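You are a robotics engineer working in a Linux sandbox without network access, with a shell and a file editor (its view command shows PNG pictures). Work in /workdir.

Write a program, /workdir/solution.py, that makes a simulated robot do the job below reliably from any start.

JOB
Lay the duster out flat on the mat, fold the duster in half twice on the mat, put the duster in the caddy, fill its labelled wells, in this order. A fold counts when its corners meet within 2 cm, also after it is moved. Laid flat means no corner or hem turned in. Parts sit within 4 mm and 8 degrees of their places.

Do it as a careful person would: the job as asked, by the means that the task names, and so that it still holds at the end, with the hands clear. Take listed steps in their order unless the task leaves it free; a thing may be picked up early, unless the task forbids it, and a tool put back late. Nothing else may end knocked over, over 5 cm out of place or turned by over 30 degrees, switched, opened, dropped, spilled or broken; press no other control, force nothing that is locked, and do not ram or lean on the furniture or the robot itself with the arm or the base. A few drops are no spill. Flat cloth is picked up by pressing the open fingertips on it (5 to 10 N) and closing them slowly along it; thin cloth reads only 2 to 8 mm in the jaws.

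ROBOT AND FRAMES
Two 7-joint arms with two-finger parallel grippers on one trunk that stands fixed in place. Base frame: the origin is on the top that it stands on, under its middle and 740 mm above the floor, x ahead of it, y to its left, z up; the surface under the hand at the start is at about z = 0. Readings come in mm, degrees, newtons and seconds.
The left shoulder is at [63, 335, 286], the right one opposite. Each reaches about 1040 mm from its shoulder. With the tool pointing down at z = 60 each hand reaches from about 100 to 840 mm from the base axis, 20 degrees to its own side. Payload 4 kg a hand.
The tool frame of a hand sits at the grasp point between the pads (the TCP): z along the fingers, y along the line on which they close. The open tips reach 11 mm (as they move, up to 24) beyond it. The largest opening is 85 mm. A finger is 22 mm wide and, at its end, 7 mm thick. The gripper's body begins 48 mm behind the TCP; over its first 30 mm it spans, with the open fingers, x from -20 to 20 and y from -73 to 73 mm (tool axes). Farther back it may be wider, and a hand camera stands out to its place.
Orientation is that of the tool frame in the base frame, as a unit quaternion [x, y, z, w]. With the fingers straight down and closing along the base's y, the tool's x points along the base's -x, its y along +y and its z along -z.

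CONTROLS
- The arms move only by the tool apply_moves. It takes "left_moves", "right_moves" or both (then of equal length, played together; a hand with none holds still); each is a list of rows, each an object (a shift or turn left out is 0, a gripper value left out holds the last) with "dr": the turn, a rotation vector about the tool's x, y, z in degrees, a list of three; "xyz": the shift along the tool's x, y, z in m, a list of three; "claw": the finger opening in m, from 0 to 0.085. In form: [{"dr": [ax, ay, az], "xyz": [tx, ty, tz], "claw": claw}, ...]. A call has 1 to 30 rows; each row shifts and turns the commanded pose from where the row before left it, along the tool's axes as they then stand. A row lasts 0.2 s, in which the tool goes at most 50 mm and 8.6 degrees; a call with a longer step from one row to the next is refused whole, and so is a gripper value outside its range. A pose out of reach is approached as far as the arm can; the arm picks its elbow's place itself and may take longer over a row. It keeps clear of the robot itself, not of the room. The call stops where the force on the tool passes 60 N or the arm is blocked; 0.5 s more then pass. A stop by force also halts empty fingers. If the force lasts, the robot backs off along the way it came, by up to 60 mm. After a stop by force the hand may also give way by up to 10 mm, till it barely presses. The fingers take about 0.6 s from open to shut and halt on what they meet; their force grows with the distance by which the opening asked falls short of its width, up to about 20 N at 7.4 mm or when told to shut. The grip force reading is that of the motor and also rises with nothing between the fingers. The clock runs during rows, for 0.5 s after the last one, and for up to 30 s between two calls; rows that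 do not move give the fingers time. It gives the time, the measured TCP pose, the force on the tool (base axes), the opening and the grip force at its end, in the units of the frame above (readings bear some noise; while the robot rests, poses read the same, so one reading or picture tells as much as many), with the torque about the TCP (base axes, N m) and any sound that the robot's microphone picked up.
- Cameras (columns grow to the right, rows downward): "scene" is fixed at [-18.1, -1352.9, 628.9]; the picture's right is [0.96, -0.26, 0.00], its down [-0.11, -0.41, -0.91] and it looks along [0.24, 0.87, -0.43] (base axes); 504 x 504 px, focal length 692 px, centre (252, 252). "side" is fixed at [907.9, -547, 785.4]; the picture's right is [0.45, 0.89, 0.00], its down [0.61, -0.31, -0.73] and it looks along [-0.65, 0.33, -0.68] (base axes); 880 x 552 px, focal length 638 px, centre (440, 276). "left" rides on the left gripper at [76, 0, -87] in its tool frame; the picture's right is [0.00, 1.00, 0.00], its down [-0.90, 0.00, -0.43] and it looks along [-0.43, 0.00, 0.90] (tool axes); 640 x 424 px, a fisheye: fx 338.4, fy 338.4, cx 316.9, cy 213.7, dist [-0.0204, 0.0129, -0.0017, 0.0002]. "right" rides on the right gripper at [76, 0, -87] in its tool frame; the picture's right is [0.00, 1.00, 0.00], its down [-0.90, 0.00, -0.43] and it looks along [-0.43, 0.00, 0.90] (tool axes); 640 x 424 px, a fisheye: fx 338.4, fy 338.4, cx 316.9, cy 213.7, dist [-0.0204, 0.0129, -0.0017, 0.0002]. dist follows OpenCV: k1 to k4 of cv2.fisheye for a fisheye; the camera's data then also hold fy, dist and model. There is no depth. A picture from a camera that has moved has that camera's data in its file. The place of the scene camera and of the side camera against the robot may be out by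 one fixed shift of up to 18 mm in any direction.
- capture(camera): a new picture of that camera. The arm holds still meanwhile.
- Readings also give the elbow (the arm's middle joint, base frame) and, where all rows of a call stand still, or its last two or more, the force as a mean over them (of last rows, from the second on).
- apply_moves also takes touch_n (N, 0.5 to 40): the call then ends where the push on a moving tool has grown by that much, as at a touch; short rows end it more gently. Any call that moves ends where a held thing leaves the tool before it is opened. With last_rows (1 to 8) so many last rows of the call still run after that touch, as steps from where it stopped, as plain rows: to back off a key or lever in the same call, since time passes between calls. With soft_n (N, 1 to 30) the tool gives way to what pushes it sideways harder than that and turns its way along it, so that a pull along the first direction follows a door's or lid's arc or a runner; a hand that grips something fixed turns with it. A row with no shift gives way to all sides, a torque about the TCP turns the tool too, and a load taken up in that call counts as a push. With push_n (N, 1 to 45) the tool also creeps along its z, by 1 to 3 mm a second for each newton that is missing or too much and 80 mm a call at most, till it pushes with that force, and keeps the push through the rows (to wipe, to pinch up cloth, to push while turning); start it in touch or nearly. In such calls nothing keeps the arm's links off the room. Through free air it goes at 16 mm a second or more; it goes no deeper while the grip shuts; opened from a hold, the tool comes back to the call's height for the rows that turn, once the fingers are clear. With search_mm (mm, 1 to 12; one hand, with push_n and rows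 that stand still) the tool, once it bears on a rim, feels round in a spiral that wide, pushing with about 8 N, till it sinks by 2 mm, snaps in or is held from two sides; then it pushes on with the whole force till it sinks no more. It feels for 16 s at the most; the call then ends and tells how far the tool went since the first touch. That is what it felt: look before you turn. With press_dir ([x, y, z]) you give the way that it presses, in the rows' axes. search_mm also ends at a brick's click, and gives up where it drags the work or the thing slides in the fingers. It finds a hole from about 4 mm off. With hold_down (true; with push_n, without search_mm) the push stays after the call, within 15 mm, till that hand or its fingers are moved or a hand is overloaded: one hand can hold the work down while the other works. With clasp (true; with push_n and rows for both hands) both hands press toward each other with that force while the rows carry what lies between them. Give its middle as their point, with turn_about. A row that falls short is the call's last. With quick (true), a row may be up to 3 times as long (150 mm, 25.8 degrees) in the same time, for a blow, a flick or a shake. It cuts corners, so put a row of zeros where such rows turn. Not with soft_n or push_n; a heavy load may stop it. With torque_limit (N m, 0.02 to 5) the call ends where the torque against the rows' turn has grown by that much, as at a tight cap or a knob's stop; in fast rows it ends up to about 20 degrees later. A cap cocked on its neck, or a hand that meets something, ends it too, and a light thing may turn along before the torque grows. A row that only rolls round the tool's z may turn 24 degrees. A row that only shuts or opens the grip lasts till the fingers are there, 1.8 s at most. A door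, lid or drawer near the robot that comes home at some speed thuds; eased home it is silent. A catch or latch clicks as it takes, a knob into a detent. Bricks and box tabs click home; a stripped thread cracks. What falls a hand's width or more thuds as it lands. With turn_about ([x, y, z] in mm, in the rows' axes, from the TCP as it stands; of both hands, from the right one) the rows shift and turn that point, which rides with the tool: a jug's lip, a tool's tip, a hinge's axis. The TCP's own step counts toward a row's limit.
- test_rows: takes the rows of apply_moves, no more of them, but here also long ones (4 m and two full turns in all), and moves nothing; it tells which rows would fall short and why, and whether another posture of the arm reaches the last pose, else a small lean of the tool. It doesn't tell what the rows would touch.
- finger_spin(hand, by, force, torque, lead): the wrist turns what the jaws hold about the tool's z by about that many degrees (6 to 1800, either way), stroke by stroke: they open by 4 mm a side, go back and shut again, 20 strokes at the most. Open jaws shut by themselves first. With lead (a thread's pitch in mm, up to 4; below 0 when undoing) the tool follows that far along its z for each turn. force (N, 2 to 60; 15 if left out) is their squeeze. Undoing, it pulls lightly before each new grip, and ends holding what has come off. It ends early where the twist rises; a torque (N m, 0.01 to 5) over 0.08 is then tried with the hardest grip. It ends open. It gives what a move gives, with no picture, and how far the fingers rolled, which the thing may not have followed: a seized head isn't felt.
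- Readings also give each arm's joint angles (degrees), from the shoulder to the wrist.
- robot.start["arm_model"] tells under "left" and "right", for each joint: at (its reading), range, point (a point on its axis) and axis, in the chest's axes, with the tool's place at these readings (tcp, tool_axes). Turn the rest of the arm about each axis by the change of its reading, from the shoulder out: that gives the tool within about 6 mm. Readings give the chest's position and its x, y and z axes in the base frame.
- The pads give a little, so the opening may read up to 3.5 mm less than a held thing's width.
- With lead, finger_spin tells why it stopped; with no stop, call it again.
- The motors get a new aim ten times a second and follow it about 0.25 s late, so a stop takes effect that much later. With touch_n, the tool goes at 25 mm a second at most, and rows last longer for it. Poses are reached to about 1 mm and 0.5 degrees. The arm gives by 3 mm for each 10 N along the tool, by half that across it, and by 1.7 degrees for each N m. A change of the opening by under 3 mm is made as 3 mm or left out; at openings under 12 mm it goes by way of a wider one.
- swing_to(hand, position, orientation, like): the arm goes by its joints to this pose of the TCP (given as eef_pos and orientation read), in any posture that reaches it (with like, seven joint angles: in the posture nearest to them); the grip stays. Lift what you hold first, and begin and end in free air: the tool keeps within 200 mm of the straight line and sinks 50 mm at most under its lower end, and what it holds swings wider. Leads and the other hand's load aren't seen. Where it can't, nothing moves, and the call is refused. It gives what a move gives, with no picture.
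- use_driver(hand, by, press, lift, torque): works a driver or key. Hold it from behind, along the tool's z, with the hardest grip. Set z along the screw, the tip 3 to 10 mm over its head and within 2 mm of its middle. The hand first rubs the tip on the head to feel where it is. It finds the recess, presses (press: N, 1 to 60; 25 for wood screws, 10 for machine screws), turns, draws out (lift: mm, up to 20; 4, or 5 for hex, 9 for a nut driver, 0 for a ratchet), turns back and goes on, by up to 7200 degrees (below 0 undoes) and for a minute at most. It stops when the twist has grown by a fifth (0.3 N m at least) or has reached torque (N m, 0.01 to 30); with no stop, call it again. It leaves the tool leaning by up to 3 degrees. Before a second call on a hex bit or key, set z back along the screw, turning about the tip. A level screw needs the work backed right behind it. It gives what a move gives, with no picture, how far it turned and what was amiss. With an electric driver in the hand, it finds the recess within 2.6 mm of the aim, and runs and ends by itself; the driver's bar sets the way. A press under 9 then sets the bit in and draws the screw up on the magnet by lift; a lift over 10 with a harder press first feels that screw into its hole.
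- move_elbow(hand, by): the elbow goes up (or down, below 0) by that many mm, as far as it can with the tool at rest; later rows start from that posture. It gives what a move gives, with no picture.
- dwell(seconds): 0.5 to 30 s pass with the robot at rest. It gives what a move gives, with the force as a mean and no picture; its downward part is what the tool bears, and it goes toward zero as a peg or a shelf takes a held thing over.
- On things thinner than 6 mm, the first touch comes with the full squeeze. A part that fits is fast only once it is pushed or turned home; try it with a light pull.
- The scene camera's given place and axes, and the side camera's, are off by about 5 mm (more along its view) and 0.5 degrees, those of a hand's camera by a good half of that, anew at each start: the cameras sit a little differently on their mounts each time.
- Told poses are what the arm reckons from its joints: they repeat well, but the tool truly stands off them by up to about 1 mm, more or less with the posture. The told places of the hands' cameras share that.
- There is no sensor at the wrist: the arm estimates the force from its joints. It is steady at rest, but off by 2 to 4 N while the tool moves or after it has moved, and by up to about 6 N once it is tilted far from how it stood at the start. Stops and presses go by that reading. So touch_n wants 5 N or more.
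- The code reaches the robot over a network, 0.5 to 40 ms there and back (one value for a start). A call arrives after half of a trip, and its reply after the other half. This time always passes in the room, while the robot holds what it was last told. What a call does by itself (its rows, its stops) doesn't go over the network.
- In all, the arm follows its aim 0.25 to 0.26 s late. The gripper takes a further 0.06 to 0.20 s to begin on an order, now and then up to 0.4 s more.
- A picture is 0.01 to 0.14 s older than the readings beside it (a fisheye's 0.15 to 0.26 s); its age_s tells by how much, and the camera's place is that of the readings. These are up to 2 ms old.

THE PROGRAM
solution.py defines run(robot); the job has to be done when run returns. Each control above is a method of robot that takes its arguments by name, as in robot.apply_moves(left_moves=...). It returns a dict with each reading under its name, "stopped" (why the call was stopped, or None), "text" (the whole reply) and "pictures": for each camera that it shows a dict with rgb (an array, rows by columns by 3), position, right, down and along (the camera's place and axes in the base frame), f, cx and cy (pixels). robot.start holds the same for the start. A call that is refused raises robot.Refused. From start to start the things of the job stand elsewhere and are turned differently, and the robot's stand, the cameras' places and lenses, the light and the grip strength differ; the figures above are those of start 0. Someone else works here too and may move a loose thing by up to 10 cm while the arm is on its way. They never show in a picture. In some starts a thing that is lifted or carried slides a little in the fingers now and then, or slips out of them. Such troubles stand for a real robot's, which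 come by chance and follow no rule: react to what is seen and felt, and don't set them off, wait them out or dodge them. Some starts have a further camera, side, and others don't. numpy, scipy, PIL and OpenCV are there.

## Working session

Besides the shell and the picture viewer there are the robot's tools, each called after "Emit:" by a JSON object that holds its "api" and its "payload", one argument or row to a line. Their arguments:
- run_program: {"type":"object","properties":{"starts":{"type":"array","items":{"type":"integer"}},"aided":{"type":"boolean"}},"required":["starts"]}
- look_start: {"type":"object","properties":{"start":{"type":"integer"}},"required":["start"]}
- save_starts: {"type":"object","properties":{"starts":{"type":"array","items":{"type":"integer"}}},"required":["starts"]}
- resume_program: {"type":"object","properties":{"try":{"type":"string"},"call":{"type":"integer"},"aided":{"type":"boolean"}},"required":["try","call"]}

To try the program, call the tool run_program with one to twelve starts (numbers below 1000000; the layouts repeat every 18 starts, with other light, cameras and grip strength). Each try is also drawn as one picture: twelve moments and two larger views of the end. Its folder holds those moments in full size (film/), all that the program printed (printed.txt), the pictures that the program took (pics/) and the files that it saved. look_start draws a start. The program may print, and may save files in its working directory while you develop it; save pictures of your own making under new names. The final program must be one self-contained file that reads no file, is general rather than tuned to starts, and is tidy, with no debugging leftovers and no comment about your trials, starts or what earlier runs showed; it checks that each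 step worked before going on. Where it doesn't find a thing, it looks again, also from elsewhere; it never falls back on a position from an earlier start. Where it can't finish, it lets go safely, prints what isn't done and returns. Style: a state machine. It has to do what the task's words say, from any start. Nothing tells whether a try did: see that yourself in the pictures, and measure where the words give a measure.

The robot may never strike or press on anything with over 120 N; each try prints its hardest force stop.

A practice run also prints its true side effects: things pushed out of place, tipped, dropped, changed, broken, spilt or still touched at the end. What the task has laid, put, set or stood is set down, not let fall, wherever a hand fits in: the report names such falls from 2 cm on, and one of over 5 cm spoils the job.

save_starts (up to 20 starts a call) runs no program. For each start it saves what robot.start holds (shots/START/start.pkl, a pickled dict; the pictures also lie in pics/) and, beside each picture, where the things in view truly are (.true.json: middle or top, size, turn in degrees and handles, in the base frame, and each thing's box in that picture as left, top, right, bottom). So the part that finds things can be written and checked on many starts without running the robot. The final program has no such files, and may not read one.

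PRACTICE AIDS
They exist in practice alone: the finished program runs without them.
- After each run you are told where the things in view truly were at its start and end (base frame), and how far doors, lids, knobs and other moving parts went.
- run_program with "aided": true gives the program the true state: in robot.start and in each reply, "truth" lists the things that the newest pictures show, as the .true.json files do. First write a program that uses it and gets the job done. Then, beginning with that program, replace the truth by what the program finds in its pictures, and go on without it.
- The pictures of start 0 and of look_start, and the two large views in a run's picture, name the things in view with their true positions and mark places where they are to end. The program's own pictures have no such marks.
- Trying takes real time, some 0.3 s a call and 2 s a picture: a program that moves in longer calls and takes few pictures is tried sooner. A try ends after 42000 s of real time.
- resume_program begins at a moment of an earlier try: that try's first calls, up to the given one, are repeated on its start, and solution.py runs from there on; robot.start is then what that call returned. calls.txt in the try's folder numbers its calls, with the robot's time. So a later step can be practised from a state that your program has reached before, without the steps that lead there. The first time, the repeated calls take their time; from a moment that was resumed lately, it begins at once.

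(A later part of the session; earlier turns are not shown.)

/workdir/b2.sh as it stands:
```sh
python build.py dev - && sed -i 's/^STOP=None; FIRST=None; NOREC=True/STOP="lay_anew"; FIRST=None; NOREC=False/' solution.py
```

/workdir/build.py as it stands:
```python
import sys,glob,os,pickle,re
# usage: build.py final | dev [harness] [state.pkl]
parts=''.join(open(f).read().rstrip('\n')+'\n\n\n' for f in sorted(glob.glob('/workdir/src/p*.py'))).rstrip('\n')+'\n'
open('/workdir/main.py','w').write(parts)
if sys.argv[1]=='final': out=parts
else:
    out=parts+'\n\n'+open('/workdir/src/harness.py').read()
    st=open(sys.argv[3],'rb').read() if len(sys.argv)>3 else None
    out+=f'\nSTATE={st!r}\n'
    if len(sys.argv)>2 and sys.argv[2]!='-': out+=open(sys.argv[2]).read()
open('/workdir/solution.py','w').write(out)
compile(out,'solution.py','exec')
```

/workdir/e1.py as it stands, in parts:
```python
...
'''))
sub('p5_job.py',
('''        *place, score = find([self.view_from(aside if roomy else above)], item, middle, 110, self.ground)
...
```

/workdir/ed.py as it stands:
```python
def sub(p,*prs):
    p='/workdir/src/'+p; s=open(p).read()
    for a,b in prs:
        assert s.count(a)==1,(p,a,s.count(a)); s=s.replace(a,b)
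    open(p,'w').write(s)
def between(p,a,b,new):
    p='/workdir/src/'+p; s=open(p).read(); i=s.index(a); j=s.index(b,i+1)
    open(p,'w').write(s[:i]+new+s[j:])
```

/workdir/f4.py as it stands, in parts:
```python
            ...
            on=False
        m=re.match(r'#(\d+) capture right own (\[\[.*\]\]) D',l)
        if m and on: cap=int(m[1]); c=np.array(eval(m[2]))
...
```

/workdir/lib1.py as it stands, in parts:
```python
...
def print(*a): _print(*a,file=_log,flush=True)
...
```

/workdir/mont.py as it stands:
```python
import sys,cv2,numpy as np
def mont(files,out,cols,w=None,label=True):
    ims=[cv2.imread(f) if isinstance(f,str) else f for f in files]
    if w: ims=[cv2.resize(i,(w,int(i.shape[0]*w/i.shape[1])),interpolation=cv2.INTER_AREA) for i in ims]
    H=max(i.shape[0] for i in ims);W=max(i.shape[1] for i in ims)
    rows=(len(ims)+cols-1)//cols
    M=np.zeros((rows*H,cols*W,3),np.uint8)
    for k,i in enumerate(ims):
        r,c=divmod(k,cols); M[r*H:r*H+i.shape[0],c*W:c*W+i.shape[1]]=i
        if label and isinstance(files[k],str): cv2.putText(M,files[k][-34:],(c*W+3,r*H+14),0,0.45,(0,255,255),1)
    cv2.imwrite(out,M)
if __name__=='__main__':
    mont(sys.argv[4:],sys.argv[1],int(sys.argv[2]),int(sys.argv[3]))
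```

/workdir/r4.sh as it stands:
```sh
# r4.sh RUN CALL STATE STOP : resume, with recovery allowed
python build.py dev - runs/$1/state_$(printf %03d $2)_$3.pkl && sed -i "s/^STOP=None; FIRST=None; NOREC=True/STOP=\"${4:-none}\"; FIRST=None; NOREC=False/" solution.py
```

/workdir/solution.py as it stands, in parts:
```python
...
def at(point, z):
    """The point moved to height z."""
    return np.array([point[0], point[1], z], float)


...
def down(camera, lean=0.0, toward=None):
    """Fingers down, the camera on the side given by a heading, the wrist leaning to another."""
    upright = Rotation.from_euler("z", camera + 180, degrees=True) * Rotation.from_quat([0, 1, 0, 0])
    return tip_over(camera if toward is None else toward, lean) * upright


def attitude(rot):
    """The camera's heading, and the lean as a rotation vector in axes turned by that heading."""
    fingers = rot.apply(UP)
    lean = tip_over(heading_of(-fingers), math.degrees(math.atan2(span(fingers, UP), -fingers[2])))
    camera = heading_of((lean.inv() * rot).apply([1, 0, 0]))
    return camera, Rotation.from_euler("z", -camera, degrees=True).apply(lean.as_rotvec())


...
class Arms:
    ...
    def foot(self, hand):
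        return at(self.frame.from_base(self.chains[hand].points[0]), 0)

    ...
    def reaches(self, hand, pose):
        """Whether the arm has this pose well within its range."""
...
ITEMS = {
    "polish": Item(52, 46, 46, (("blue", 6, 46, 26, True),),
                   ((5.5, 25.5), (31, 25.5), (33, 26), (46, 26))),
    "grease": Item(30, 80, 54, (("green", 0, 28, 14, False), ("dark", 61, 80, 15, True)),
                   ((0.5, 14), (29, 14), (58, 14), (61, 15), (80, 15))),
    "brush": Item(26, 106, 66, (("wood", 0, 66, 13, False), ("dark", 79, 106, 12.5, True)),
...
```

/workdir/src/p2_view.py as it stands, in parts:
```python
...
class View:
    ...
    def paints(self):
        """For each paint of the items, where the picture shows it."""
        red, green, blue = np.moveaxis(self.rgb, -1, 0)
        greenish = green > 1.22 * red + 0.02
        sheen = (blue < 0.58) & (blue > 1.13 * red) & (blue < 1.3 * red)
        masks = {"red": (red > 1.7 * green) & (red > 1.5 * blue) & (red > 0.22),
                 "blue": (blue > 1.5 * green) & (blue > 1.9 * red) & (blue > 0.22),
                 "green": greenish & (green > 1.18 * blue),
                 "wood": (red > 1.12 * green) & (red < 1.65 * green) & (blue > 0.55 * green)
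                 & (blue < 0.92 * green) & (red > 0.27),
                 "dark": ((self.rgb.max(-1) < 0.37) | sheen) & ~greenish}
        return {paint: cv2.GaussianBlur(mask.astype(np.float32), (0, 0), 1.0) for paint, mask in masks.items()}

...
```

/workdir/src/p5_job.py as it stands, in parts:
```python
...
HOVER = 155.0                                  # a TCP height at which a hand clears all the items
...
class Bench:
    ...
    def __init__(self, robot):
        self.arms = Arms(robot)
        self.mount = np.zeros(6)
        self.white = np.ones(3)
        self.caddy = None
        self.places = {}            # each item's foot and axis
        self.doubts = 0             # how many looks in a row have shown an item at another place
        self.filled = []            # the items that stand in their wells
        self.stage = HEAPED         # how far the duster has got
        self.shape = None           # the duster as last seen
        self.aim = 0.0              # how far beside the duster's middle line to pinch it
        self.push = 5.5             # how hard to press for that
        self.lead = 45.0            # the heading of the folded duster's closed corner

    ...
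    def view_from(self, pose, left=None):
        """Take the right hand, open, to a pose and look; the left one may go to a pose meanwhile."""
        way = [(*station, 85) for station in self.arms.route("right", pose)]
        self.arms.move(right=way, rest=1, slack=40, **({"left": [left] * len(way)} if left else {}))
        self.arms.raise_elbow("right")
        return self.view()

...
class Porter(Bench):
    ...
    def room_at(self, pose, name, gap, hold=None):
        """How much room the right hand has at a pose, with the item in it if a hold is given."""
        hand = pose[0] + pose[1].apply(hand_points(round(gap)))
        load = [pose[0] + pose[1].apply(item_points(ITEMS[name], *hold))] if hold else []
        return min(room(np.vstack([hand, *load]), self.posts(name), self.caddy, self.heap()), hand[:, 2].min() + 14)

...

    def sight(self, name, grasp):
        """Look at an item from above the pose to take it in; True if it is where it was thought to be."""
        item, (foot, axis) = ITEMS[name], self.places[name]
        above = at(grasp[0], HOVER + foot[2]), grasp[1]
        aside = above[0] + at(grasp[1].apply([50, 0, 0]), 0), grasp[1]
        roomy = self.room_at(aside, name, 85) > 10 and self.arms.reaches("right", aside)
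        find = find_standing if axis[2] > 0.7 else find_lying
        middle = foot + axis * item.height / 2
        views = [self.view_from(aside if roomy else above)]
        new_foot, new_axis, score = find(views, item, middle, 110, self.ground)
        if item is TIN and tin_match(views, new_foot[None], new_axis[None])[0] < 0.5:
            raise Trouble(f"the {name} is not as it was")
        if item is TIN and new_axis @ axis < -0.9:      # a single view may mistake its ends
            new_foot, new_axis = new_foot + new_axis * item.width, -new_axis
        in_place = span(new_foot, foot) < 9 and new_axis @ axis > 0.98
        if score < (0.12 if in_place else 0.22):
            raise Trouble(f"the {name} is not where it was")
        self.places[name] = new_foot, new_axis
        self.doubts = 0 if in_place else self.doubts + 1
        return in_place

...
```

```bash
cd /workdir && python - <<'E'
from ed import *
sub('p2_view.py',
('''        masks = {"red"''','''        glaring = (blue > green + 0.25) & (blue > 1.42 * red)
        masks = {"red"'''),
('''(blue > 1.9 * red) & (blue > 0.22),''','''(blue > 1.9 * red) & (blue > 0.22) | glaring,'''))
sub('p5_job.py',
('''        self.filled = []  ''','''        self.blanks = 0             # how many have not shown it clearly
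        self.filled = []  '''),
('''    def sight(self, name, grasp):
        """Look at an item from above the pose to take it in; True if it is where it was thought to be."""
        item, (foot, axis) = ITEMS[name], self.places[name]
        above = at(grasp[0], HOVER + foot[2]), grasp[1]
        aside = above[0] + at(grasp[1].apply([50, 0, 0]), 0), grasp[1]
        roomy = self.room_at(aside, name, 85) > 10 and self.arms.reaches("right", aside)
        find = find_standing if axis[2] > 0.7 else find_lying
        middle = foot + axis * item.height / 2
        views = [self.view_from(aside if roomy else above)]
''','''    def lookout(self, name, grasp):
        """A pose above a grasp from which to look at an item; on another side after a look that was of no use."""
        above = at(grasp[0], HOVER + self.places[name][0][2])
        turns = [self.blanks * 100 + more for more in (0, 60, 180)] if self.blanks else []
        for rot in [down(attitude(grasp[1])[0] + turn) for turn in turns] + [grasp[1]]:
            aside = above + at(rot.apply([50, 0, 0]), 0), rot
            if self.room_at(aside, name, 85) > 10 and self.arms.reaches("right", aside):
                return aside
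        return above, grasp[1]

    def sight(self, name, grasp):
        """Look closely at an item before taking it; True if it is where it was thought to be."""
        item, (foot, axis) = ITEMS[name], self.places[name]
        find = find_standing if axis[2] > 0.7 else find_lying
        middle = foot + axis * item.height / 2
        views = [self.view_from(self.lookout(name, grasp))]
        self.blanks += 1
'''),
('''        self.doubts = 0 if in_place else self.doubts + 1
''','''        self.blanks, self.doubts = 0, 0 if in_place else self.doubts + 1
'''))
E
# test the change of viewpoint with the old mask
sh r4.sh 190_start152 47 park spread && sed -i 's/ | glaring,/,/' solution.py
```

```text
(no output)
```

Emit:
{"api": "resume_program", "payload": {
  "try": "190_start152",
  "call": 47,
  "aided": true
}}

```text
start 152: the program ran to its end; ended at 190 s after 55 calls; force stops 0; side effects: none; picture: runs/191_start152/film.png
truly, at the start (base frame, mm): duster middle [383.0, -504.0, 17.0], its own corners [[239.0, -529.0, 12.0], [396.0, -656.0, 5.0], [501.0, -534.0, 5.0], [354.0, -361.0, 5.0]], 35% lying open; mat top [110.0, -103.0, 2.0], turned 45.0 degrees; caddy top [381.0, -503.0, 4.0], turned 50.0 degrees; caddy middle [406.0, -473.0, 13.0], turned -40.0 degrees; tool oil dropper middle [200.0, -438.0, 54.0], turned -49.0 degrees; polish tin middle [222.0, -360.0, 23.0], turned 78.0 degrees; grease stick middle [164.0, -401.0, 40.0], turned -56.0 degrees; round brush middle [326.0, -264.0, 53.0], turned -43.0 degrees; deep twenty-four socket middle [585.0, -682.0, 33.0], turned -57.0 degrees; short thirty-two socket middle [524.0, -744.0, 19.0], turned 151.0 degrees; spark plug socket middle [641.0, -623.0, 32.0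], turned -66.0 degrees; tall socket extension middle [639.0, -740.0, 63.0], turned -75.0 degrees; deep eighteen socket middle [576.0, -797.0, 33.0], turned 165.0 degrees; deep twenty-seven socket middle [699.0, -679.0, 33.0], turned -60.0 degrees; drive adaptor middle [705.0, -565.0, 20.0], turned -58.0 degrees; short twenty-four socket middle [756.0, -619.0, 19.0], turned 175.0 degrees
truly, at the end (base frame, mm): duster middle [383.0, -504.0, 17.0], its own corners [[239.0, -529.0, 12.0], [396.0, -656.0, 5.0], [501.0, -534.0, 5.0], [354.0, -361.0, 5.0]], 35% lying open; mat top [110.0, -103.0, 2.0], turned 45.0 degrees; caddy top [381.0, -503.0, 4.0], turned 50.0 degrees; caddy middle [406.0, -473.0, 13.0], turned -40.0 degrees; tool oil dropper middle [629.0, -183.0, 54.0], turned -48.0 degrees; polish tin middle [680.0, -267.0, 23.0], turned 98.0 degrees; grease stick middle [576.0, -134.0, 40.0], turned 154.0 degrees; round brush middle [715.0, -335.0, 53.0], turned -33.0 degrees
park: the polish is not as it was
The job is done.
```

```bash
cd /workdir && grep "standing 52\|TROUBLE\|^==\|Error" runs/191_start152/log.txt | cut -c1-100 | head -20
```

```text
== park after call 47 rt=60 cpu=0
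   standing 52 [360.1 121.9   0. ] 0 0.5
!! TROUBLE the polish is not as it was
== recover after call 49 rt=63 cpu=1
   standing 52 [359.6 127.9   0. ] 0 0.79
== park after call 60 rt=84 cpu=5
   standing 52 [359.8 128.6   0. ] 0 0.75
== park after call 73 rt=105 cpu=5
== park after call 87 rt=127 cpu=6
== spread after call 100 rt=150 cpu=7
== end rt=152
```

```bash
cd /workdir && cp -r src keep/src_192 && sh b2.sh
```

```text
(no output)
```

Emit:
{"api": "run_program", "payload": {
  "starts": [155,156,157,158,159,160,161,162,163,164,165,166],
  "aided": true
}}

```text
start 155: the program ran to its end; ended at 360 s after 207 calls; force stops 0; side effects: none; picture: runs/192_start155/film.png
truly, at the start (base frame, mm): duster middle [464.0, -454.0, 17.0], its own corners [[320.0, -486.0, 12.0], [483.0, -606.0, 5.0], [583.0, -480.0, 5.0], [428.0, -313.0, 5.0]], 35% lying open; mat top [110.0, -103.0, 2.0], turned 45.0 degrees; caddy top [461.0, -454.0, 4.0], turned 52.0 degrees; caddy middle [485.0, -423.0, 13.0], turned -38.0 degrees; tool oil dropper middle [174.0, -433.0, 54.0], turned -163.0 degrees; polish tin middle [370.0, -238.0, 23.0], turned 126.0 degrees; grease stick middle [277.0, -375.0, 40.0], turned 76.0 degrees; round brush middle [311.0, -289.0, 53.0], turned -53.0 degrees; deep twenty-four socket middle [584.0, -682.0, 33.0], turned -57.0 degrees; short thirty-two socket middle [524.0, -744.0, 19.0], turned 151.0 degrees; spark plug socket middle [641.0, -624.0, 32.0], turned -66.0 degrees; tall socket extension middle [638.0, -740.0, 63.0], turned -75.0 degrees; deep eighteen socket middle [576.0, -797.0, 33.0], turned 165.0 degrees
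truly, at the end (base frame, mm): duster middle [463.0, -445.0, 9.0], its own corners [[447.0, -319.0, 7.0], [451.0, -321.0, 8.0], [451.0, -331.0, 13.0], [448.0, -331.0, 5.0]], 27% lying open; mat top [110.0, -103.0, 2.0], turned 45.0 degrees; caddy top [461.0, -454.0, 4.0], turned 52.0 degrees; caddy middle [485.0, -423.0, 13.0], turned -38.0 degrees; tool oil dropper middle [491.0, -274.0, 58.0], turned 153.0 degrees; polish tin middle [542.0, -315.0, 27.0], turned 101.0 degrees; grease stick middle [590.0, -353.0, 44.0], turned 54.0 degrees; round brush middle [631.0, -384.0, 57.0], turned -71.0 degrees; spark plug socket middle [641.0, -624.0, 32.0], turned -66.0 degrees; deep twenty-four socket middle [584.0, -682.0, 33.0], turned -57.0 degrees; drive adaptor middle [705.0, -565.0, 20.0], turned -58.0 degrees; tall socket extension middle [638.0, -740.0, 63.0], turned -75.0 degrees; deep twenty-seven socket middle [698.0, -679.0, 33.0], turned -60.0 degrees; short twenty-four socket middle [756.0, -619.0, 19.0], turned 175.0 degrees; deep eighteen socket middle [576.0, -797.0, 33.0], turned 165.0 degrees
The job is done.

start 156: the program ran to its end; ended at 454 s after 253 calls; force stops 0; side effects: none; picture: runs/192_start156/film.png
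truly, at the start (base frame, mm): duster middle [470.0, -455.0, 17.0], its own corners [[325.0, -478.0, 12.0], [479.0, -608.0, 5.0], [587.0, -488.0, 5.0], [443.0, -312.0, 5.0]], 35% lying open; mat top [110.0, -103.0, 2.0], turned 45.0 degrees; caddy top [468.0, -454.0, 4.0], turned 49.0 degrees; caddy middle [493.0, -425.0, 13.0], turned -41.0 degrees; tool oil dropper middle [431.0, -216.0, 54.0], turned -153.0 degrees; polish tin middle [358.0, -268.0, 23.0], turned -32.0 degrees; grease stick middle [248.0, -443.0, 40.0], turned -13.0 degrees; round brush middle [284.0, -373.0, 53.0], turned -13.0 degrees; deep twenty-four socket middle [584.0, -682.0, 33.0], turned -57.0 degrees; spark plug socket middle [641.0, -624.0, 32.0], turned -66.0 degrees; short thirty-two socket middle [524.0, -744.0, 19.0], turned 151.0 degrees; tall socket extension middle [638.0, -740.0, 63.0], turned -75.0 degrees; drive adaptor middle [705.0, -565.0, 20.0], turned -58.0 degrees; deep eighteen socket middle [576.0, -797.0, 33.0], turned 165.0 degrees; deep twenty-seven socket middle [698.0, -679.0, 33.0], turned -60.0 degrees; short twenty-four socket middle [756.0, -619.0, 19.0], turned 175.0 degrees
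truly, at the end (base frame, mm): duster middle [476.0, -446.0, 9.0], its own corners [[465.0, -323.0, 7.0], [470.0, -318.0, 6.0], [468.0, -328.0, 13.0], [466.0, -332.0, 5.0]], 27% lying open; mat top [110.0, -103.0, 2.0], turned 45.0 degrees; caddy top [468.0, -454.0, 4.0], turned 48.0 degrees; caddy middle [494.0, -425.0, 13.0], turned -42.0 degrees; tool oil dropper middle [510.0, -278.0, 58.0], turned -160.0 degrees; polish tin middle [557.0, -319.0, 27.0], turned -19.0 degrees; grease stick middle [602.0, -360.0, 44.0], turned -31.0 degrees; round brush middle [642.0, -395.0, 57.0], turned -37.0 degrees; spark plug socket middle [641.0, -624.0, 32.0], turned -66.0 degrees; deep twenty-four socket middle [584.0, -682.0, 33.0], turned -57.0 degrees; drive adaptor middle [705.0, -565.0, 20.0], turned -58.0 degrees; short thirty-two socket middle [524.0, -744.0, 19.0], turned 151.0 degrees; tall socket extension middle [638.0, -740.0, 63.0], turned -75.0 degrees; deep twenty-seven socket middle [698.0, -679.0, 33.0], turned -60.0 degrees; short twenty-four socket middle [756.0, -619.0, 19.0], turned 175.0 degrees; deep eighteen socket middle [576.0, -797.0, 33.0], turned 165.0 degrees
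park: the oil is not in the hand
park: a move was stopped: stopped in row 14 (right hand): the held thing left the tool; the commanded pose is now the measured one
park: a move was stopped: stopped in row 17 (right hand): the held thing left the tool; the commanded pose is now the measured one
The job is done.

start 157: the program ran to its end; ended at 392 s after 228 calls; force stops 0; side effects: none; picture: runs/192_start157/film.png
truly, at the start (base frame, mm): duster middle [440.0, -480.0, 17.0], its own corners [[293.0, -486.0, 12.0], [431.0, -633.0, 5.0], [552.0, -527.0, 5.0], [430.0, -335.0, 5.0]], 35% lying open; mat top [110.0, -103.0, 2.0], turned 45.0 degrees; caddy top [438.0, -479.0, 4.0], turned 42.0 degrees; caddy middle [467.0, -453.0, 13.0], turned -48.0 degrees; tool oil dropper middle [213.0, -437.0, 54.0], turned 8.0 degrees; polish tin middle [357.0, -204.0, 24.0], turned -16.0 degrees; grease stick middle [252.0, -367.0, 40.0], turned -11.0 degrees; round brush middle [354.0, -316.0, 53.0], turned -47.0 degrees; deep twenty-four socket middle [585.0, -682.0, 33.0], turned -57.0 degrees; short thirty-two socket middle [524.0, -744.0, 19.0], turned 151.0 degrees; spark plug socket middle [641.0, -623.0, 32.0], turned -66.0 degrees; tall socket extension middle [639.0, -740.0, 63.0], turned -75.0 degrees; deep eighteen socket middle [576.0, -797.0, 33.0], turned 165.0 degrees; deep twenty-seven socket middle [699.0, -679.0, 33.0], turned -60.0 degrees; drive adaptor middle [705.0, -565.0, 20.0], turned -58.0 degrees; short twenty-four socket middle [756.0, -619.0, 19.0], turned 175.0 degrees
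truly, at the end (base frame, mm): duster middle [442.0, -473.0, 9.0], its own corners [[455.0, -346.0, 7.0], [456.0, -350.0, 8.0], [452.0, -357.0, 11.0], [451.0, -355.0, 5.0]], 26% lying open; mat top [110.0, -103.0, 2.0], turned 45.0 degrees; caddy top [440.0, -477.0, 4.0], turned 41.0 degrees; caddy middle [470.0, -451.0, 13.0], turned -49.0 degrees; tool oil dropper middle [503.0, -308.0, 58.0], turned 1.0 degrees; polish tin middle [545.0, -355.0, 27.0], turned -37.0 degrees; grease stick middle [584.0, -401.0, 44.0], turned 93.0 degrees; round brush middle [618.0, -438.0, 57.0], turned -72.0 degrees; spark plug socket middle [641.0, -623.0, 32.0], turned -66.0 degrees; deep twenty-four socket middle [585.0, -682.0, 33.0], turned -57.0 degrees; drive adaptor middle [705.0, -565.0, 20.0], turned -58.0 degrees; short thirty-two socket middle [524.0, -744.0, 19.0], turned 151.0 degrees; tall socket extension middle [639.0, -740.0, 63.0], turned -75.0 degrees; deep twenty-seven socket middle [699.0, -679.0, 33.0], turned -60.0 degrees; deep eighteen socket middle [576.0, -797.0, 33.0], turned 165.0 degrees; short twenty-four socket middle [756.0, -619.0, 19.0], turned 175.0 degrees
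The job is done.

start 158: the program ran to its end; ended at 406 s after 229 calls; force stops 0; side effects: none; picture: runs/192_start158/film.png
truly, at the start (base frame, mm): duster middle [435.0, -515.0, 17.0], its own corners [[290.0, -540.0, 12.0], [447.0, -667.0, 5.0], [553.0, -545.0, 5.0], [405.0, -372.0, 5.0]], 35% lying open; mat top [110.0, -103.0, 2.0], turned 45.0 degrees; caddy top [432.0, -514.0, 4.0], turned 50.0 degrees; caddy middle [458.0, -484.0, 13.0], turned -40.0 degrees; tool oil dropper middle [188.0, -400.0, 54.0], turned 135.0 degrees; polish tin middle [336.0, -277.0, 23.0], turned -133.0 degrees; grease stick middle [244.0, -361.0, 40.0], turned 47.0 degrees; round brush middle [297.0, -335.0, 53.0], turned -26.0 degrees; spark plug socket middle [641.0, -623.0, 32.0], turned -66.0 degrees; deep twenty-four socket middle [585.0, -682.0, 33.0], turned -57.0 degrees; drive adaptor middle [705.0, -565.0, 20.0], turned -58.0 degrees; tall socket extension middle [639.0, -740.0, 63.0], turned -75.0 degrees; short thirty-two socket middle [524.0, -744.0, 19.0], turned 151.0 degrees; deep twenty-seven socket middle [699.0, -679.0, 33.0], turned -60.0 degrees; deep eighteen socket middle [576.0, -797.0, 33.0], turned 165.0 degrees; short twenty-four socket middle [756.0, -619.0, 19.0], turned 175.0 degrees
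truly, at the end (base frame, mm): duster middle [435.0, -513.0, 9.0], its own corners [[426.0, -386.0, 7.0], [436.0, -388.0, 7.0], [434.0, -399.0, 12.0], [426.0, -394.0, 5.0]], 26% lying open; mat top [110.0, -103.0, 2.0], turned 45.0 degrees; caddy top [433.0, -515.0, 4.0], turned 49.0 degrees; caddy middle [458.0, -485.0, 13.0], turned -41.0 degrees; tool oil dropper middle [471.0, -338.0, 58.0], turned 76.0 degrees; polish tin middle [519.0, -378.0, 27.0], turned -143.0 degrees; grease stick middle [565.0, -420.0, 44.0], turned 144.0 degrees; round brush middle [605.0, -453.0, 57.0], turned -63.0 degrees; deep twenty-four socket middle [585.0, -682.0, 33.0], turned -57.0 degrees; spark plug socket middle [641.0, -623.0, 32.0], turned -66.0 degrees; short thirty-two socket middle [524.0, -744.0, 19.0], turned 151.0 degrees; tall socket extension middle [639.0, -740.0, 63.0], turned -75.0 degrees; drive adaptor middle [705.0, -565.0, 20.0], turned -58.0 degrees; deep twenty-seven socket middle [699.0, -679.0, 33.0], turned -60.0 degrees; deep eighteen socket middle [576.0, -797.0, 33.0], turned 165.0 degrees; short twenty-four socket middle [756.0, -619.0, 19.0], turned 175.0 degrees
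The job is done.

start 159: the program ran to its end; ended at 392 s after 211 calls; force stops 0; side effects: none; picture: runs/192_start159/film.png
truly, at the start (base frame, mm): duster middle [387.0, -528.0, 17.0], its own corners [[241.0, -531.0, 12.0], [377.0, -680.0, 5.0], [499.0, -575.0, 5.0], [380.0, -382.0, 5.0]], 34% lying open; mat top [110.0, -103.0, 2.0], turned 45.0 degrees; caddy top [385.0, -526.0, 4.0], turned 41.0 degrees; caddy middle [415.0, -501.0, 13.0], turned -49.0 degrees; tool oil dropper middle [220.0, -458.0, 54.0], turned -64.0 degrees; polish tin middle [426.0, -239.0, 23.0], turned 106.0 degrees; grease stick middle [262.0, -380.0, 40.0], turned -72.0 degrees; round brush middle [301.0, -332.0, 53.0], turned -40.0 degrees; spark plug socket middle [641.0, -623.0, 32.0], turned -66.0 degrees; deep twenty-four socket middle [585.0, -682.0, 33.0], turned -57.0 degrees; drive adaptor middle [705.0, -565.0, 20.0], turned -58.0 degrees; short thirty-two socket middle [524.0, -744.0, 19.0], turned 151.0 degrees; tall socket extension middle [639.0, -740.0, 63.0], turned -75.0 degrees; deep twenty-seven socket middle [699.0, -679.0, 33.0], turned -60.0 degrees; deep eighteen socket middle [576.0, -797.0, 33.0], turned 165.0 degrees; short twenty-four socket middle [756.0, -619.0, 19.0], turned 175.0 degrees
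truly, at the end (base frame, mm): duster middle [386.0, -525.0, 9.0], its own corners [[400.0, -400.0, 7.0], [403.0, -401.0, 8.0], [399.0, -409.0, 11.0], [396.0, -407.0, 5.0]], 26% lying open; mat top [110.0, -103.0, 2.0], turned 45.0 degrees; caddy top [385.0, -526.0, 4.0], turned 41.0 degrees; caddy middle [415.0, -501.0, 13.0], turned -49.0 degrees; tool oil dropper middle [449.0, -356.0, 58.0], turned -87.0 degrees; polish tin middle [490.0, -405.0, 27.0], turned 86.0 degrees; grease stick middle [530.0, -450.0, 44.0], turned -104.0 degrees; round brush middle [564.0, -490.0, 57.0], turned -96.0 degrees; deep twenty-four socket middle [585.0, -682.0, 33.0], turned -57.0 degrees; short thirty-two socket middle [524.0, -744.0, 19.0], turned 151.0 degrees; spark plug socket middle [641.0, -623.0, 32.0], turned -66.0 degrees; tall socket extension middle [639.0, -740.0, 63.0], turned -75.0 degrees; deep eighteen socket middle [576.0, -797.0, 33.0], turned 165.0 degrees; drive adaptor middle [705.0, -565.0, 20.0], turned -58.0 degrees; deep twenty-seven socket middle [699.0, -679.0, 33.0], turned -60.0 degrees; short twenty-four socket middle [756.0, -619.0, 19.0], turned 175.0 degrees
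The job is done.

start 160: the program ran to its end; ended at 365 s after 208 calls; force stops 0; side effects: none; picture: runs/192_start160/film.png
truly, at the start (base frame, mm): duster middle [471.0, -451.0, 17.0], its own corners [[329.0, -489.0, 12.0], [496.0, -602.0, 5.0], [591.0, -472.0, 5.0], [430.0, -311.0, 5.0]], 35% lying open; mat top [110.0, -103.0, 2.0], turned 45.0 degrees; caddy top [469.0, -450.0, 4.0], turned 55.0 degrees; caddy middle [491.0, -419.0, 13.0], turned -35.0 degrees; tool oil dropper middle [200.0, -504.0, 54.0], turned -159.0 degrees; polish tin middle [381.0, -211.0, 23.0], turned 88.0 degrees; grease stick middle [316.0, -273.0, 40.0], turned 41.0 degrees; round brush middle [230.0, -375.0, 53.0], turned -62.0 degrees; spark plug socket middle [641.0, -623.0, 32.0], turned -66.0 degrees; deep twenty-four socket middle [585.0, -682.0, 33.0], turned -57.0 degrees; tall socket extension middle [639.0, -740.0, 63.0], turned -75.0 degrees; short thirty-two socket middle [524.0, -744.0, 19.0], turned 151.0 degrees; drive adaptor middle [705.0, -565.0, 20.0], turned -58.0 degrees; deep twenty-seven socket middle [699.0, -679.0, 33.0], turned -60.0 degrees; deep eighteen socket middle [576.0, -797.0, 33.0], turned 165.0 degrees; short twenty-four socket middle [756.0, -619.0, 19.0], turned 175.0 degrees
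truly, at the end (base frame, mm): duster middle [474.0, -441.0, 9.0], its own corners [[456.0, -318.0, 7.0], [462.0, -316.0, 7.0], [458.0, -325.0, 13.0], [457.0, -326.0, 5.0]], 26% lying open; mat top [110.0, -103.0, 2.0], turned 45.0 degrees; caddy top [471.0, -447.0, 4.0], turned 54.0 degrees; caddy middle [494.0, -415.0, 13.0], turned -36.0 degrees; tool oil dropper middle [493.0, -266.0, 58.0], turned 173.0 degrees; polish tin middle [545.0, -305.0, 27.0], turned 65.0 degrees; grease stick middle [594.0, -340.0, 44.0], turned 22.0 degrees; round brush middle [637.0, -370.0, 57.0], turned -97.0 degrees; spark plug socket middle [641.0, -623.0, 32.0], turned -66.0 degrees; deep twenty-four socket middle [585.0, -682.0, 33.0], turned -57.0 degrees; drive adaptor middle [705.0, -565.0, 20.0], turned -58.0 degrees; short thirty-two socket middle [524.0, -744.0, 19.0], turned 151.0 degrees; tall socket extension middle [639.0, -740.0, 63.0], turned -75.0 degrees; deep twenty-seven socket middle [699.0, -679.0, 33.0], turned -60.0 degrees; short twenty-four socket middle [756.0, -619.0, 19.0], turned 175.0 degrees; deep eighteen socket middle [576.0, -797.0, 33.0], turned 165.0 degrees
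The job is done.

start 161: the program ran to its end; ended at 375 s after 204 calls; force stops 0; side effects: none; picture: runs/192_start161/film.png
truly, at the start (base frame, mm): duster middle [392.0, -500.0, 17.0], its own corners [[250.0, -464.0, 12.0], [342.0, -644.0, 5.0], [488.0, -575.0, 5.0], [424.0, -357.0, 5.0]], 35% lying open; mat top [110.0, -103.0, 2.0], turned 45.0 degrees; caddy top [391.0, -498.0, 4.0], turned 26.0 degrees; caddy middle [426.0, -481.0, 13.0], turned -64.0 degrees; tool oil dropper middle [174.0, -446.0, 54.0], turned -126.0 degrees; polish tin middle [429.0, -174.0, 23.0], turned 28.0 degrees; grease stick middle [225.0, -372.0, 40.0], turned 145.0 degrees; round brush middle [353.0, -272.0, 53.0], turned -18.0 degrees; spark plug socket middle [641.0, -623.0, 32.0], turned -66.0 degrees; deep twenty-four socket middle [585.0, -682.0, 33.0], turned -57.0 degrees; short thirty-two socket middle [524.0, -744.0, 19.0], turned 151.0 degrees; drive adaptor middle [705.0, -565.0, 20.0], turned -58.0 degrees
truly, at the end (base frame, mm): duster middle [401.0, -493.0, 9.0], its own corners [[447.0, -378.0, 7.0], [452.0, -378.0, 7.0], [443.0, -381.0, 10.0], [445.0, -387.0, 5.0]], 27% lying open; mat top [110.0, -103.0, 2.0], turned 45.0 degrees; caddy top [390.0, -496.0, 4.0], turned 26.0 degrees; caddy middle [425.0, -480.0, 13.0], turned -64.0 degrees; tool oil dropper middle [496.0, -350.0, 58.0], turned -175.0 degrees; polish tin middle [522.0, -407.0, 27.0], turned 8.0 degrees; grease stick middle [550.0, -463.0, 44.0], turned -112.0 degrees; round brush middle [573.0, -508.0, 57.0], turned -44.0 degrees; deep twenty-four socket middle [585.0, -682.0, 33.0], turned -57.0 degrees; spark plug socket middle [641.0, -623.0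, 32.0], turned -66.0 degrees; short thirty-two socket middle [524.0, -744.0, 19.0], turned 151.0 degrees; tall socket extension middle [639.0, -740.0, 63.0], turned -75.0 degrees; drive adaptor middle [705.0, -565.0, 20.0], turned -58.0 degrees; deep eighteen socket middle [576.0, -797.0, 33.0], turned 165.0 degrees; deep twenty-seven socket middle [699.0, -679.0, 33.0], turned -60.0 degrees; short twenty-four socket middle [756.0, -619.0, 19.0], turned 175.0 degrees
The job is done.

start 162: the program ran to its end; ended at 358 s after 203 calls; force stops 0; side effects: none; picture: runs/192_start162/film.png
truly, at the start (base frame, mm): duster middle [408.0, -481.0, 17.0], its own corners [[262.0, -501.0, 12.0], [414.0, -634.0, 5.0], [525.0, -516.0, 5.0], [384.0, -338.0, 5.0]], 34% lying open; mat top [110.0, -103.0, 2.0], turned 45.0 degrees; caddy top [405.0, -480.0, 4.0], turned 48.0 degrees; caddy middle [432.0, -451.0, 13.0], turned -42.0 degrees; tool oil dropper middle [211.0, -404.0, 54.0], turned 60.0 degrees; polish tin middle [324.0, -250.0, 24.0], turned -98.0 degrees; grease stick middle [433.0, -179.0, 40.0], turned -55.0 degrees; round brush middle [310.0, -349.0, 53.0], turned -49.0 degrees; deep twenty-four socket middle [584.0, -682.0, 33.0], turned -57.0 degrees; short thirty-two socket middle [524.0, -744.0, 19.0], turned 151.0 degrees; spark plug socket middle [641.0, -624.0, 32.0], turned -66.0 degrees; tall socket extension middle [638.0, -740.0, 63.0], turned -75.0 degrees; deep eighteen socket middle [576.0, -797.0, 33.0], turned 165.0 degrees; deep twenty-seven socket middle [698.0, -679.0, 33.0], turned -60.0 degrees; drive adaptor middle [705.0, -565.0, 20.0], turned -58.0 degrees; short twenty-four socket middle [756.0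, -619.0, 19.0], turned 175.0 degrees
truly, at the end (base frame, mm): duster middle [413.0, -469.0, 9.0], its own corners [[407.0, -343.0, 7.0], [409.0, -343.0, 8.0], [406.0, -348.0, 10.0], [405.0, -358.0, 5.0]], 27% lying open; mat top [110.0, -103.0, 2.0], turned 45.0 degrees; caddy top [406.0, -480.0, 4.0], turned 48.0 degrees; caddy middle [432.0, -452.0, 13.0], turned -42.0 degrees; tool oil dropper middle [449.0, -305.0, 58.0], turned 176.0 degrees; polish tin middle [496.0, -348.0, 27.0], turned -88.0 degrees; grease stick middle [542.0, -388.0, 44.0], turned -83.0 degrees; round brush middle [579.0, -424.0, 57.0], turned -62.0 degrees; deep twenty-four socket middle [584.0, -682.0, 33.0], turned -57.0 degrees; spark plug socket middle [641.0, -624.0, 32.0], turned -66.0 degrees; short thirty-two socket middle [524.0, -744.0, 19.0], turned 151.0 degrees; drive adaptor middle [705.0, -565.0, 20.0], turned -58.0 degrees; tall socket extension middle [638.0, -740.0, 63.0], turned -75.0 degrees; deep twenty-seven socket middle [698.0, -679.0, 33.0], turned -60.0 degrees; deep eighteen socket middle [576.0, -797.0, 33.0], turned 165.0 degrees; short twenty-four socket middle [756.0, -619.0, 19.0], turned 175.0 degrees
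The job is done.

start 163: the program ran to its end; ended at 438 s after 250 calls; force stops 0; side effects: none; picture: runs/192_start163/film.png
truly, at the start (base frame, mm): duster middle [382.0, -490.0, 17.0], its own corners [[236.0, -497.0, 12.0], [374.0, -643.0, 5.0], [495.0, -536.0, 5.0], [372.0, -345.0, 5.0]], 35% lying open; mat top [110.0, -103.0, 2.0], turned 45.0 degrees; caddy top [380.0, -489.0, 4.0], turned 42.0 degrees; caddy middle [409.0, -463.0, 13.0], turned -48.0 degrees; tool oil dropper middle [330.0, -268.0, 54.0], turned 175.0 degrees; polish tin middle [479.0, -222.0, 23.0], turned -167.0 degrees; grease stick middle [225.0, -404.0, 40.0], turned 19.0 degrees; round brush middle [272.0, -333.0, 53.0], turned -34.0 degrees; deep twenty-four socket middle [584.0, -682.0, 33.0], turned -57.0 degrees; short thirty-two socket middle [524.0, -744.0, 19.0], turned 151.0 degrees; spark plug socket middle [641.0, -624.0, 32.0], turned -66.0 degrees; tall socket extension middle [638.0, -740.0, 63.0], turned -75.0 degrees; deep eighteen socket middle [576.0, -797.0, 33.0], turned 165.0 degrees; deep twenty-seven socket middle [698.0, -679.0, 33.0], turned -60.0 degrees; drive adaptor middle [705.0, -565.0, 20.0], turned -58.0 degrees; short twenty-four socket middle [756.0, -619.0, 19.0], turned 175.0 degrees
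truly, at the end (base frame, mm): duster middle [381.0, -487.0, 9.0], its own corners [[394.0, -361.0, 6.0], [396.0, -364.0, 8.0], [390.0, -370.0, 11.0], [392.0, -369.0, 5.0]], 26% lying open; mat top [110.0, -103.0, 2.0], turned 45.0 degrees; caddy top [380.0, -488.0, 4.0], turned 42.0 degrees; caddy middle [409.0, -462.0, 13.0], turned -48.0 degrees; tool oil dropper middle [439.0, -316.0, 58.0], turned 151.0 degrees; polish tin middle [483.0, -364.0, 27.0], turned 172.0 degrees; grease stick middle [524.0, -409.0, 44.0], turned 133.0 degrees; round brush middle [558.0, -448.0, 57.0], turned -85.0 degrees; deep twenty-four socket middle [584.0, -682.0, 33.0], turned -57.0 degrees; spark plug socket middle [641.0, -624.0, 32.0], turned -66.0 degrees; short thirty-two socket middle [524.0, -744.0, 19.0], turned 151.0 degrees; tall socket extension middle [638.0, -740.0, 63.0], turned -75.0 degrees; drive adaptor middle [705.0, -565.0, 20.0], turned -58.0 degrees; deep eighteen socket middle [576.0, -797.0, 33.0], turned 165.0 degrees; deep twenty-seven socket middle [698.0, -679.0, 33.0], turned -60.0 degrees; short twenty-four socket middle [756.0, -619.0, 19.0], turned 175.0 degrees
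park: a move was stopped: stopped in row 9 (right hand): the held thing left the tool; the commanded pose is now the measured one
park: the polish is not in the hand
The job is done.

start 164: the program ran to its end; ended at 379 s after 209 calls; force stops 0; side effects: none; picture: runs/192_start164/film.png
truly, at the start (base frame, mm): duster middle [370.0, -532.0, 17.0], its own corners [[224.0, -544.0, 12.0], [368.0, -685.0, 5.0], [484.0, -574.0, 5.0], [354.0, -388.0, 5.0]], 35% lying open; mat top [110.0, -103.0, 2.0], turned 45.0 degrees; caddy top [368.0, -531.0, 4.0], turned 44.0 degrees; caddy middle [395.0, -504.0, 13.0], turned -46.0 degrees; tool oil dropper middle [241.0, -413.0, 54.0], turned 10.0 degrees; polish tin middle [388.0, -253.0, 23.0], turned 132.0 degrees; grease stick middle [215.0, -357.0, 40.0], turned 127.0 degrees; round brush middle [288.0, -325.0, 53.0], turned -67.0 degrees; spark plug socket middle [641.0, -624.0, 32.0], turned -66.0 degrees; deep twenty-four socket middle [584.0, -682.0, 33.0], turned -57.0 degrees; short thirty-two socket middle [524.0, -744.0, 19.0], turned 151.0 degrees; tall socket extension middle [638.0, -740.0, 63.0], turned -75.0 degrees; drive adaptor middle [705.0, -565.0, 20.0], turned -58.0 degrees; deep twenty-seven socket middle [698.0, -679.0, 33.0], turned -60.0 degrees; deep eighteen socket middle [576.0, -797.0, 33.0], turned 165.0 degrees; short twenty-four socket middle [756.0, -619.0, 19.0], turned 175.0 degrees
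truly, at the end (base frame, mm): duster middle [375.0, -522.0, 8.0], its own corners [[383.0, -391.0, 6.0], [394.0, -402.0, 8.0], [386.0, -409.0, 12.0], [386.0, -402.0, 5.0]], 26% lying open; mat top [110.0, -103.0, 2.0], turned 45.0 degrees; caddy top [370.0, -528.0, 4.0], turned 44.0 degrees; caddy middle [398.0, -501.0, 13.0], turned -46.0 degrees; tool oil dropper middle [426.0, -357.0, 58.0], turned -4.0 degrees; polish tin middle [469.0, -401.0, 27.0], turned 116.0 degrees; grease stick middle [512.0, -446.0, 44.0], turned -134.0 degrees; round brush middle [547.0, -483.0, 57.0], turned -106.0 degrees; deep twenty-four socket middle [584.0, -682.0, 33.0], turned -57.0 degrees; short thirty-two socket middle [524.0, -744.0, 19.0], turned 151.0 degrees; spark plug socket middle [641.0, -624.0, 32.0], turned -66.0 degrees; tall socket extension middle [638.0, -740.0, 63.0], turned -75.0 degrees; deep eighteen socket middle [576.0, -797.0, 33.0], turned 165.0 degrees; drive adaptor middle [705.0, -565.0, 20.0], turned -58.0 degrees; deep twenty-seven socket middle [698.0, -679.0, 33.0], turned -60.0 degrees; short twenty-four socket middle [756.0, -619.0, 19.0], turned 175.0 degrees
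The job is done.

start 165: the program ran to its end; ended at 406 s after 182 calls; force stops 0; side effects: none; picture: runs/192_start165/film.png
truly, at the start (base frame, mm): duster middle [456.0, -515.0, 17.0], its own corners [[326.0, -582.0, 12.0], [513.0, -657.0, 5.0], [578.0, -510.0, 5.0], [387.0, -388.0, 5.0]], 35% lying open; mat top [110.0, -103.0, 2.0], turned 45.0 degrees; caddy top [454.0, -515.0, 4.0], turned 67.0 degrees; caddy middle [469.0, -479.0, 13.0], turned -23.0 degrees; tool oil dropper middle [194.0, -448.0, 54.0], turned -1.0 degrees; polish tin middle [360.0, -206.0, 24.0], turned 28.0 degrees; grease stick middle [229.0, -393.0, 40.0], turned -55.0 degrees; round brush middle [353.0, -293.0, 53.0], turned -21.0 degrees; deep twenty-four socket middle [584.0, -682.0, 33.0], turned -57.0 degrees; short thirty-two socket middle [524.0, -744.0, 19.0], turned 151.0 degrees; tall socket extension middle [638.0, -740.0, 63.0], turned -75.0 degrees; spark plug socket middle [641.0, -624.0, 32.0], turned -66.0 degrees; deep eighteen socket middle [576.0, -797.0, 33.0], turned 165.0 degrees; deep twenty-seven socket middle [698.0, -679.0, 33.0], turned -60.0 degrees; drive adaptor middle [705.0, -565.0, 20.0], turned -58.0 degrees; short twenty-four socket middle [756.0, -619.0, 19.0], turned 175.0 degrees
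truly, at the end (base frame, mm): duster middle [218.0, -105.0, 7.0], its own corners [[-41.0, -133.0, 4.0], [244.0, -270.0, 3.0], [429.0, -145.0, 1.0], [201.0, 124.0, 4.0]], 78% lying open; mat top [110.0, -103.0, 2.0], turned 45.0 degrees; caddy top [454.0, -515.0, 4.0], turned 67.0 degrees; caddy middle [469.0, -479.0, 13.0], turned -23.0 degrees; tool oil dropper middle [592.0, -144.0, 54.0], turned 14.0 degrees; polish tin middle [712.0, -329.0, 23.0], turned 28.0 degrees; grease stick middle [642.0, -194.0, 40.0], turned 35.0 degrees; round brush middle [694.0, -247.0, 53.0], turned -21.0 degrees
smooth: the duster does not lie flat
The job is done.

start 166: the program ran to its end; ended at 465 s after 245 calls; force stops 0; side effects: none; picture: runs/192_start166/film.png
truly, at the start (base frame, mm): duster middle [392.0, -526.0, 17.0], its own corners [[246.0, -512.0, 12.0], [364.0, -676.0, 5.0], [498.0, -587.0, 5.0], [402.0, -381.0, 5.0]], 34% lying open; mat top [110.0, -103.0, 2.0], turned 45.0 degrees; caddy top [390.0, -525.0, 4.0], turned 34.0 degrees; caddy middle [423.0, -503.0, 13.0], turned -56.0 degrees; tool oil dropper middle [174.0, -436.0, 54.0], turned -32.0 degrees; polish tin middle [396.0, -255.0, 23.0], turned 71.0 degrees; grease stick middle [266.0, -404.0, 40.0], turned 110.0 degrees; round brush middle [287.0, -322.0, 53.0], turned -50.0 degrees; deep twenty-four socket middle [584.0, -682.0, 33.0], turned -57.0 degrees; short thirty-two socket middle [524.0, -744.0, 19.0], turned 151.0 degrees; spark plug socket middle [641.0, -624.0, 32.0], turned -66.0 degrees; tall socket extension middle [638.0, -740.0, 63.0], turned -75.0 degrees; deep eighteen socket middle [576.0, -797.0, 33.0], turned 165.0 degrees; deep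 twenty-seven socket middle [698.0, -679.0, 33.0], turned -60.0 degrees; drive adaptor middle [705.0, -565.0, 20.0], turned -58.0 degrees
truly, at the end (base frame, mm): duster middle [399.0, -517.0, 8.0], its own corners [[425.0, -389.0, 7.0], [430.0, -402.0, 8.0], [420.0, -412.0, 12.0], [426.0, -396.0, 5.0]], 27% lying open; mat top [110.0, -103.0, 2.0], turned 45.0 degrees; caddy top [391.0, -525.0, 4.0], turned 34.0 degrees; caddy middle [424.0, -503.0, 13.0], turned -56.0 degrees; tool oil dropper middle [475.0, -364.0, 58.0], turned -78.0 degrees; polish tin middle [511.0, -417.0, 27.0], turned 45.0 degrees; grease stick middle [545.0, -467.0, 44.0], turned 94.0 degrees; round brush middle [573.0, -509.0, 57.0], turned -82.0 degrees; deep twenty-four socket middle [584.0, -682.0, 33.0], turned -57.0 degrees; short thirty-two socket middle [524.0, -744.0, 19.0], turned 151.0 degrees; spark plug socket middle [641.0, -624.0, 32.0], turned -66.0 degrees; tall socket extension middle [638.0, -740.0, 63.0], turned -75.0 degrees; deep eighteen socket middle [576.0, -797.0, 33.0], turned 165.0 degrees; drive adaptor middle [705.0, -565.0, 20.0], turned -58.0 degrees; deep twenty-seven socket middle [698.0, -679.0, 33.0], turned -60.0 degrees; short twenty-four socket middle [756.0, -619.0, 19.0], turned 175.0 degrees
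fill: a move was stopped: stopped in row 10 (right hand): the held thing left the tool; the commanded pose is now the measured one
The job is done.
```

```bash
cd /workdir && python res.py 192; python f18.py 192
```

```text
192_start155 wells 4 mat A[-10, 59] [[-3,3,0],[0,10,6],[9,9,-2]] 14/14 end [[-1,4,1],[6,11,6],[8,9,-2]] 13/14
192_start156 wells 4 <park#11 the oil is not in the hand> <park#33 row 14 (right hand): the held thing left the> <park#65 row 17 (right hand): the held thing left the> mat A[3, 47] [[-11,0,-1],[-4,6,6],[5,7,-2]] 17/17 end [[-8,0,-1],[1,5,6],[5,7,-2]] 15/15
192_start157 wells 4 mat A[-13, 62] [[2,-1,2],[5,3,4],[9,7,-2]] 11/12 end [[2,3,1],[10,5,4],[9,3,-2]] 11/12
192_start158 wells 4 mat A[-3, 47] [[-8,2,0],[0,7,5],[6,8,-2]] 15/15 end [[-6,8,0],[3,14,5],[5,5,-2]] 15/16
192_start159 wells 4 mat A[-7, 54] [[-3,0,2],[1,5,5],[6,6,-1]] 11/12 end [[-1,3,1],[7,6,4],[8,2,-2]] 9/10
192_start160 wells 4 mat A[-3, 49] [[-7,2,2],[-1,5,7],[7,8,-1]] 15/15 end [[-5,3,0],[4,6,6],[5,6,-2]] 11/12
192_start161 wells 4 mat A[-10, 61] [[-4,4,1],[-1,3,3],[5,9,-1]] 10/11 end [[-3,3,0],[5,-1,3],[8,5,-2]] 11/12
192_start162 wells 4 mat A[-14, 55] [[-1,2,1],[0,3,4],[13,11,-2]] 17/17 end [[-2,1,1],[4,3,3],[12,9,-2]] 16/16
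192_start163 wells 4 <park#12 row 9 (right hand): the held thing left the > <park#30 the polish is not in the hand> mat A[-10, 57] [[-1,-3,1],[4,-1,4],[6,7,-2]] 12/13 end [[0,4,2],[9,4,5],[7,4,-1]] 10/11
192_start164 wells 4 mat A[-8, 61] [[-3,13,3],[1,10,7],[3,12,0]] 14/14 end [[0,15,2],[10,15,6],[5,10,-1]] 18/19
192_start165 wells 0 lay_anew#180 end [[-105,299,-1],[-324,341,-3],[-353,-10,0]] 470/470
192_start166 wells 4 mat A[-11, 55] [[0,9,1],[9,8,5],[2,9,-2]] 12/13 <fill#190 row 10 (right hand): the held thing left the> end [[6,13,1],[20,13,5],[5,6,-2]] 24/24
192_155 4s F0=-0 F=6 z27.7 o31,1.3 g2.5 [-8, -8]
192_156 8s F0=-1 F=6 z27.6 o31,0.2 g2.4 [-4, -8]
192_157 8s F0=-0 F=5 z27.6 o30,1.3 g2.4 [-9, -7]
192_158 13s F0=-1 F=6 z27.7 o30,-1.2 g2.1 [-6, -8]
192_159 18s F0=-0 F=6 z27.6 o31,0.7 g2.3 [-7, -6]
192_160 13s F0=-1 F=7 z27.9 o31,-0.8 g2.4 [-6, -9]
192_161 13s F0=-1 F=6 z27.3 o30,-1.6 g2.0 [-4, -10]
192_162 4s F0=-1 F=5 z27.6 o28,0.4 g2.5 [-14, -11]
192_163 7s F0=0 F=7 z27.5 o31,0.1 g2.4 [-6, -10]
192_164 3s F0=-1 F=5 z27.6 o32,0.5 g2.5 [-5, -12]
192_166 9s F0=2 F=8 z27.5 o31,0.0 g2.3 [-7, -9]
```

```bash
cd /workdir && grep "capture right own\|^==\|cloth \[" runs/192_start165/log.txt | sed -n '/== spread/,$p' | cut -c1-150 | sed 's/capture right //; s/   cloth.*sides/     /' | head -24; python mont.py a.png 3 480 $(python - <<'E'
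from ds import *
V,view=views('192_start165')
W=[o['file'] for o in V if o['st'] in('spread','smooth')]
print(*[W[i] for i in(1,2,3,4,8,-1)])
E
)
```

```text
== spread after call 64 rt=142 cpu=10
#66 own [[491, -186, 12], [677, -107, 5], [619, 43, 5], [397, -6, 5]] D 297/297 open 0.35 top 55.0
#78 own [[-98, -110, 3], [243, -103, 3], [244, 197, 2], [-98, 214, 4]] D 465/465 open 0.88 top 30.0
      [338.9 327.7 351.2 317.1] area 0.841 blunt [15.6 15.6 15.6 14.1]
== smooth after call 78 rt=305 cpu=10
#83 own [[-113, -93, 3], [237, -121, 3], [251, 172, 1], [-95, 221, 3]] D 477/477 open 0.89 top 30.0
      [348.8 320.7 360.3 314.3] area 0.841 blunt [15.6 15.6 14.2 15. ]
#89 own [[-93, -126, 4], [260, -103, 1], [253, 195, 1], [-97, 228, 4]] D 486/486 open 0.91 top 21.0
      [350.2 323.5 348.9 351.8] area 0.869 blunt [14.1 18.4 15.6 14.1]
#94 own [[-103, -136, 3], [256, -130, 1], [251, 168, 1], [-100, 222, 5]] D 501/501 open 0.94 top 21.0
      [355.1 323.1 352.5 356. ] area 0.901 blunt [14.1 18.4 15.6 14.1]
#99 own [[-90, -128, 5], [262, -102, 1], [254, 196, 1], [-97, 223, 3]] D 484/484 open 0.92 top 21.0
      [350.4 323.4 348.  348. ] area 0.861 blunt [12.7 17.7 14.8 17. ]
#104 own [[-93, -129, 5], [265, -93, 1], [192, 117, 3], [-93, 226, 4]] D 479/479 open 0.76 top 49.0
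      [356.7 245.6 298.1 354.1] area 0.729 blunt [12.7 19.8 14.9 14.1]
#109 own [[-98, -132, 4], [261, -104, 1], [228, 166, 3], [-95, 226, 4]] D 485/485 open 0.86 top 31.0
      [357.7 298.4 327.3 356.7] area 0.831 blunt [ 9.9 17.  14.1 15.6]
#114 own [[-91, -129, 3], [264, -101, 1], [252, 196, 1], [-98, 226, 4]] D 488/488 open 0.92 top 21.0
      [353.2 324.1 347.7 351.4] area 0.874 blunt [15.6 18.4 15.6 15.6]
#119 own [[-105, -133, 3], [254, -131, 1], [251, 168, 1], [-100, 225, 5]] D 502/502 open 0.95 top 20.0
      [356.4 323.5 353.  357.5] area 0.905 blunt [14.1 15.6 17.  15.6]
#124 own [[-88, -128, 4], [264, -102, 1], [254, 196, 1], [-97, 224, 4]] D 487/487 open 0.92 top 20.0
      [351.2 323.7 349.  349.7] area 0.873 blunt [15.6 17.  15.6 17. ]
#129 own [[-84, -131, 3], [205, -30, 3], [255, 195, 1], [-97, 224, 4]] D 470/470 open 0.78 top 32.0
```

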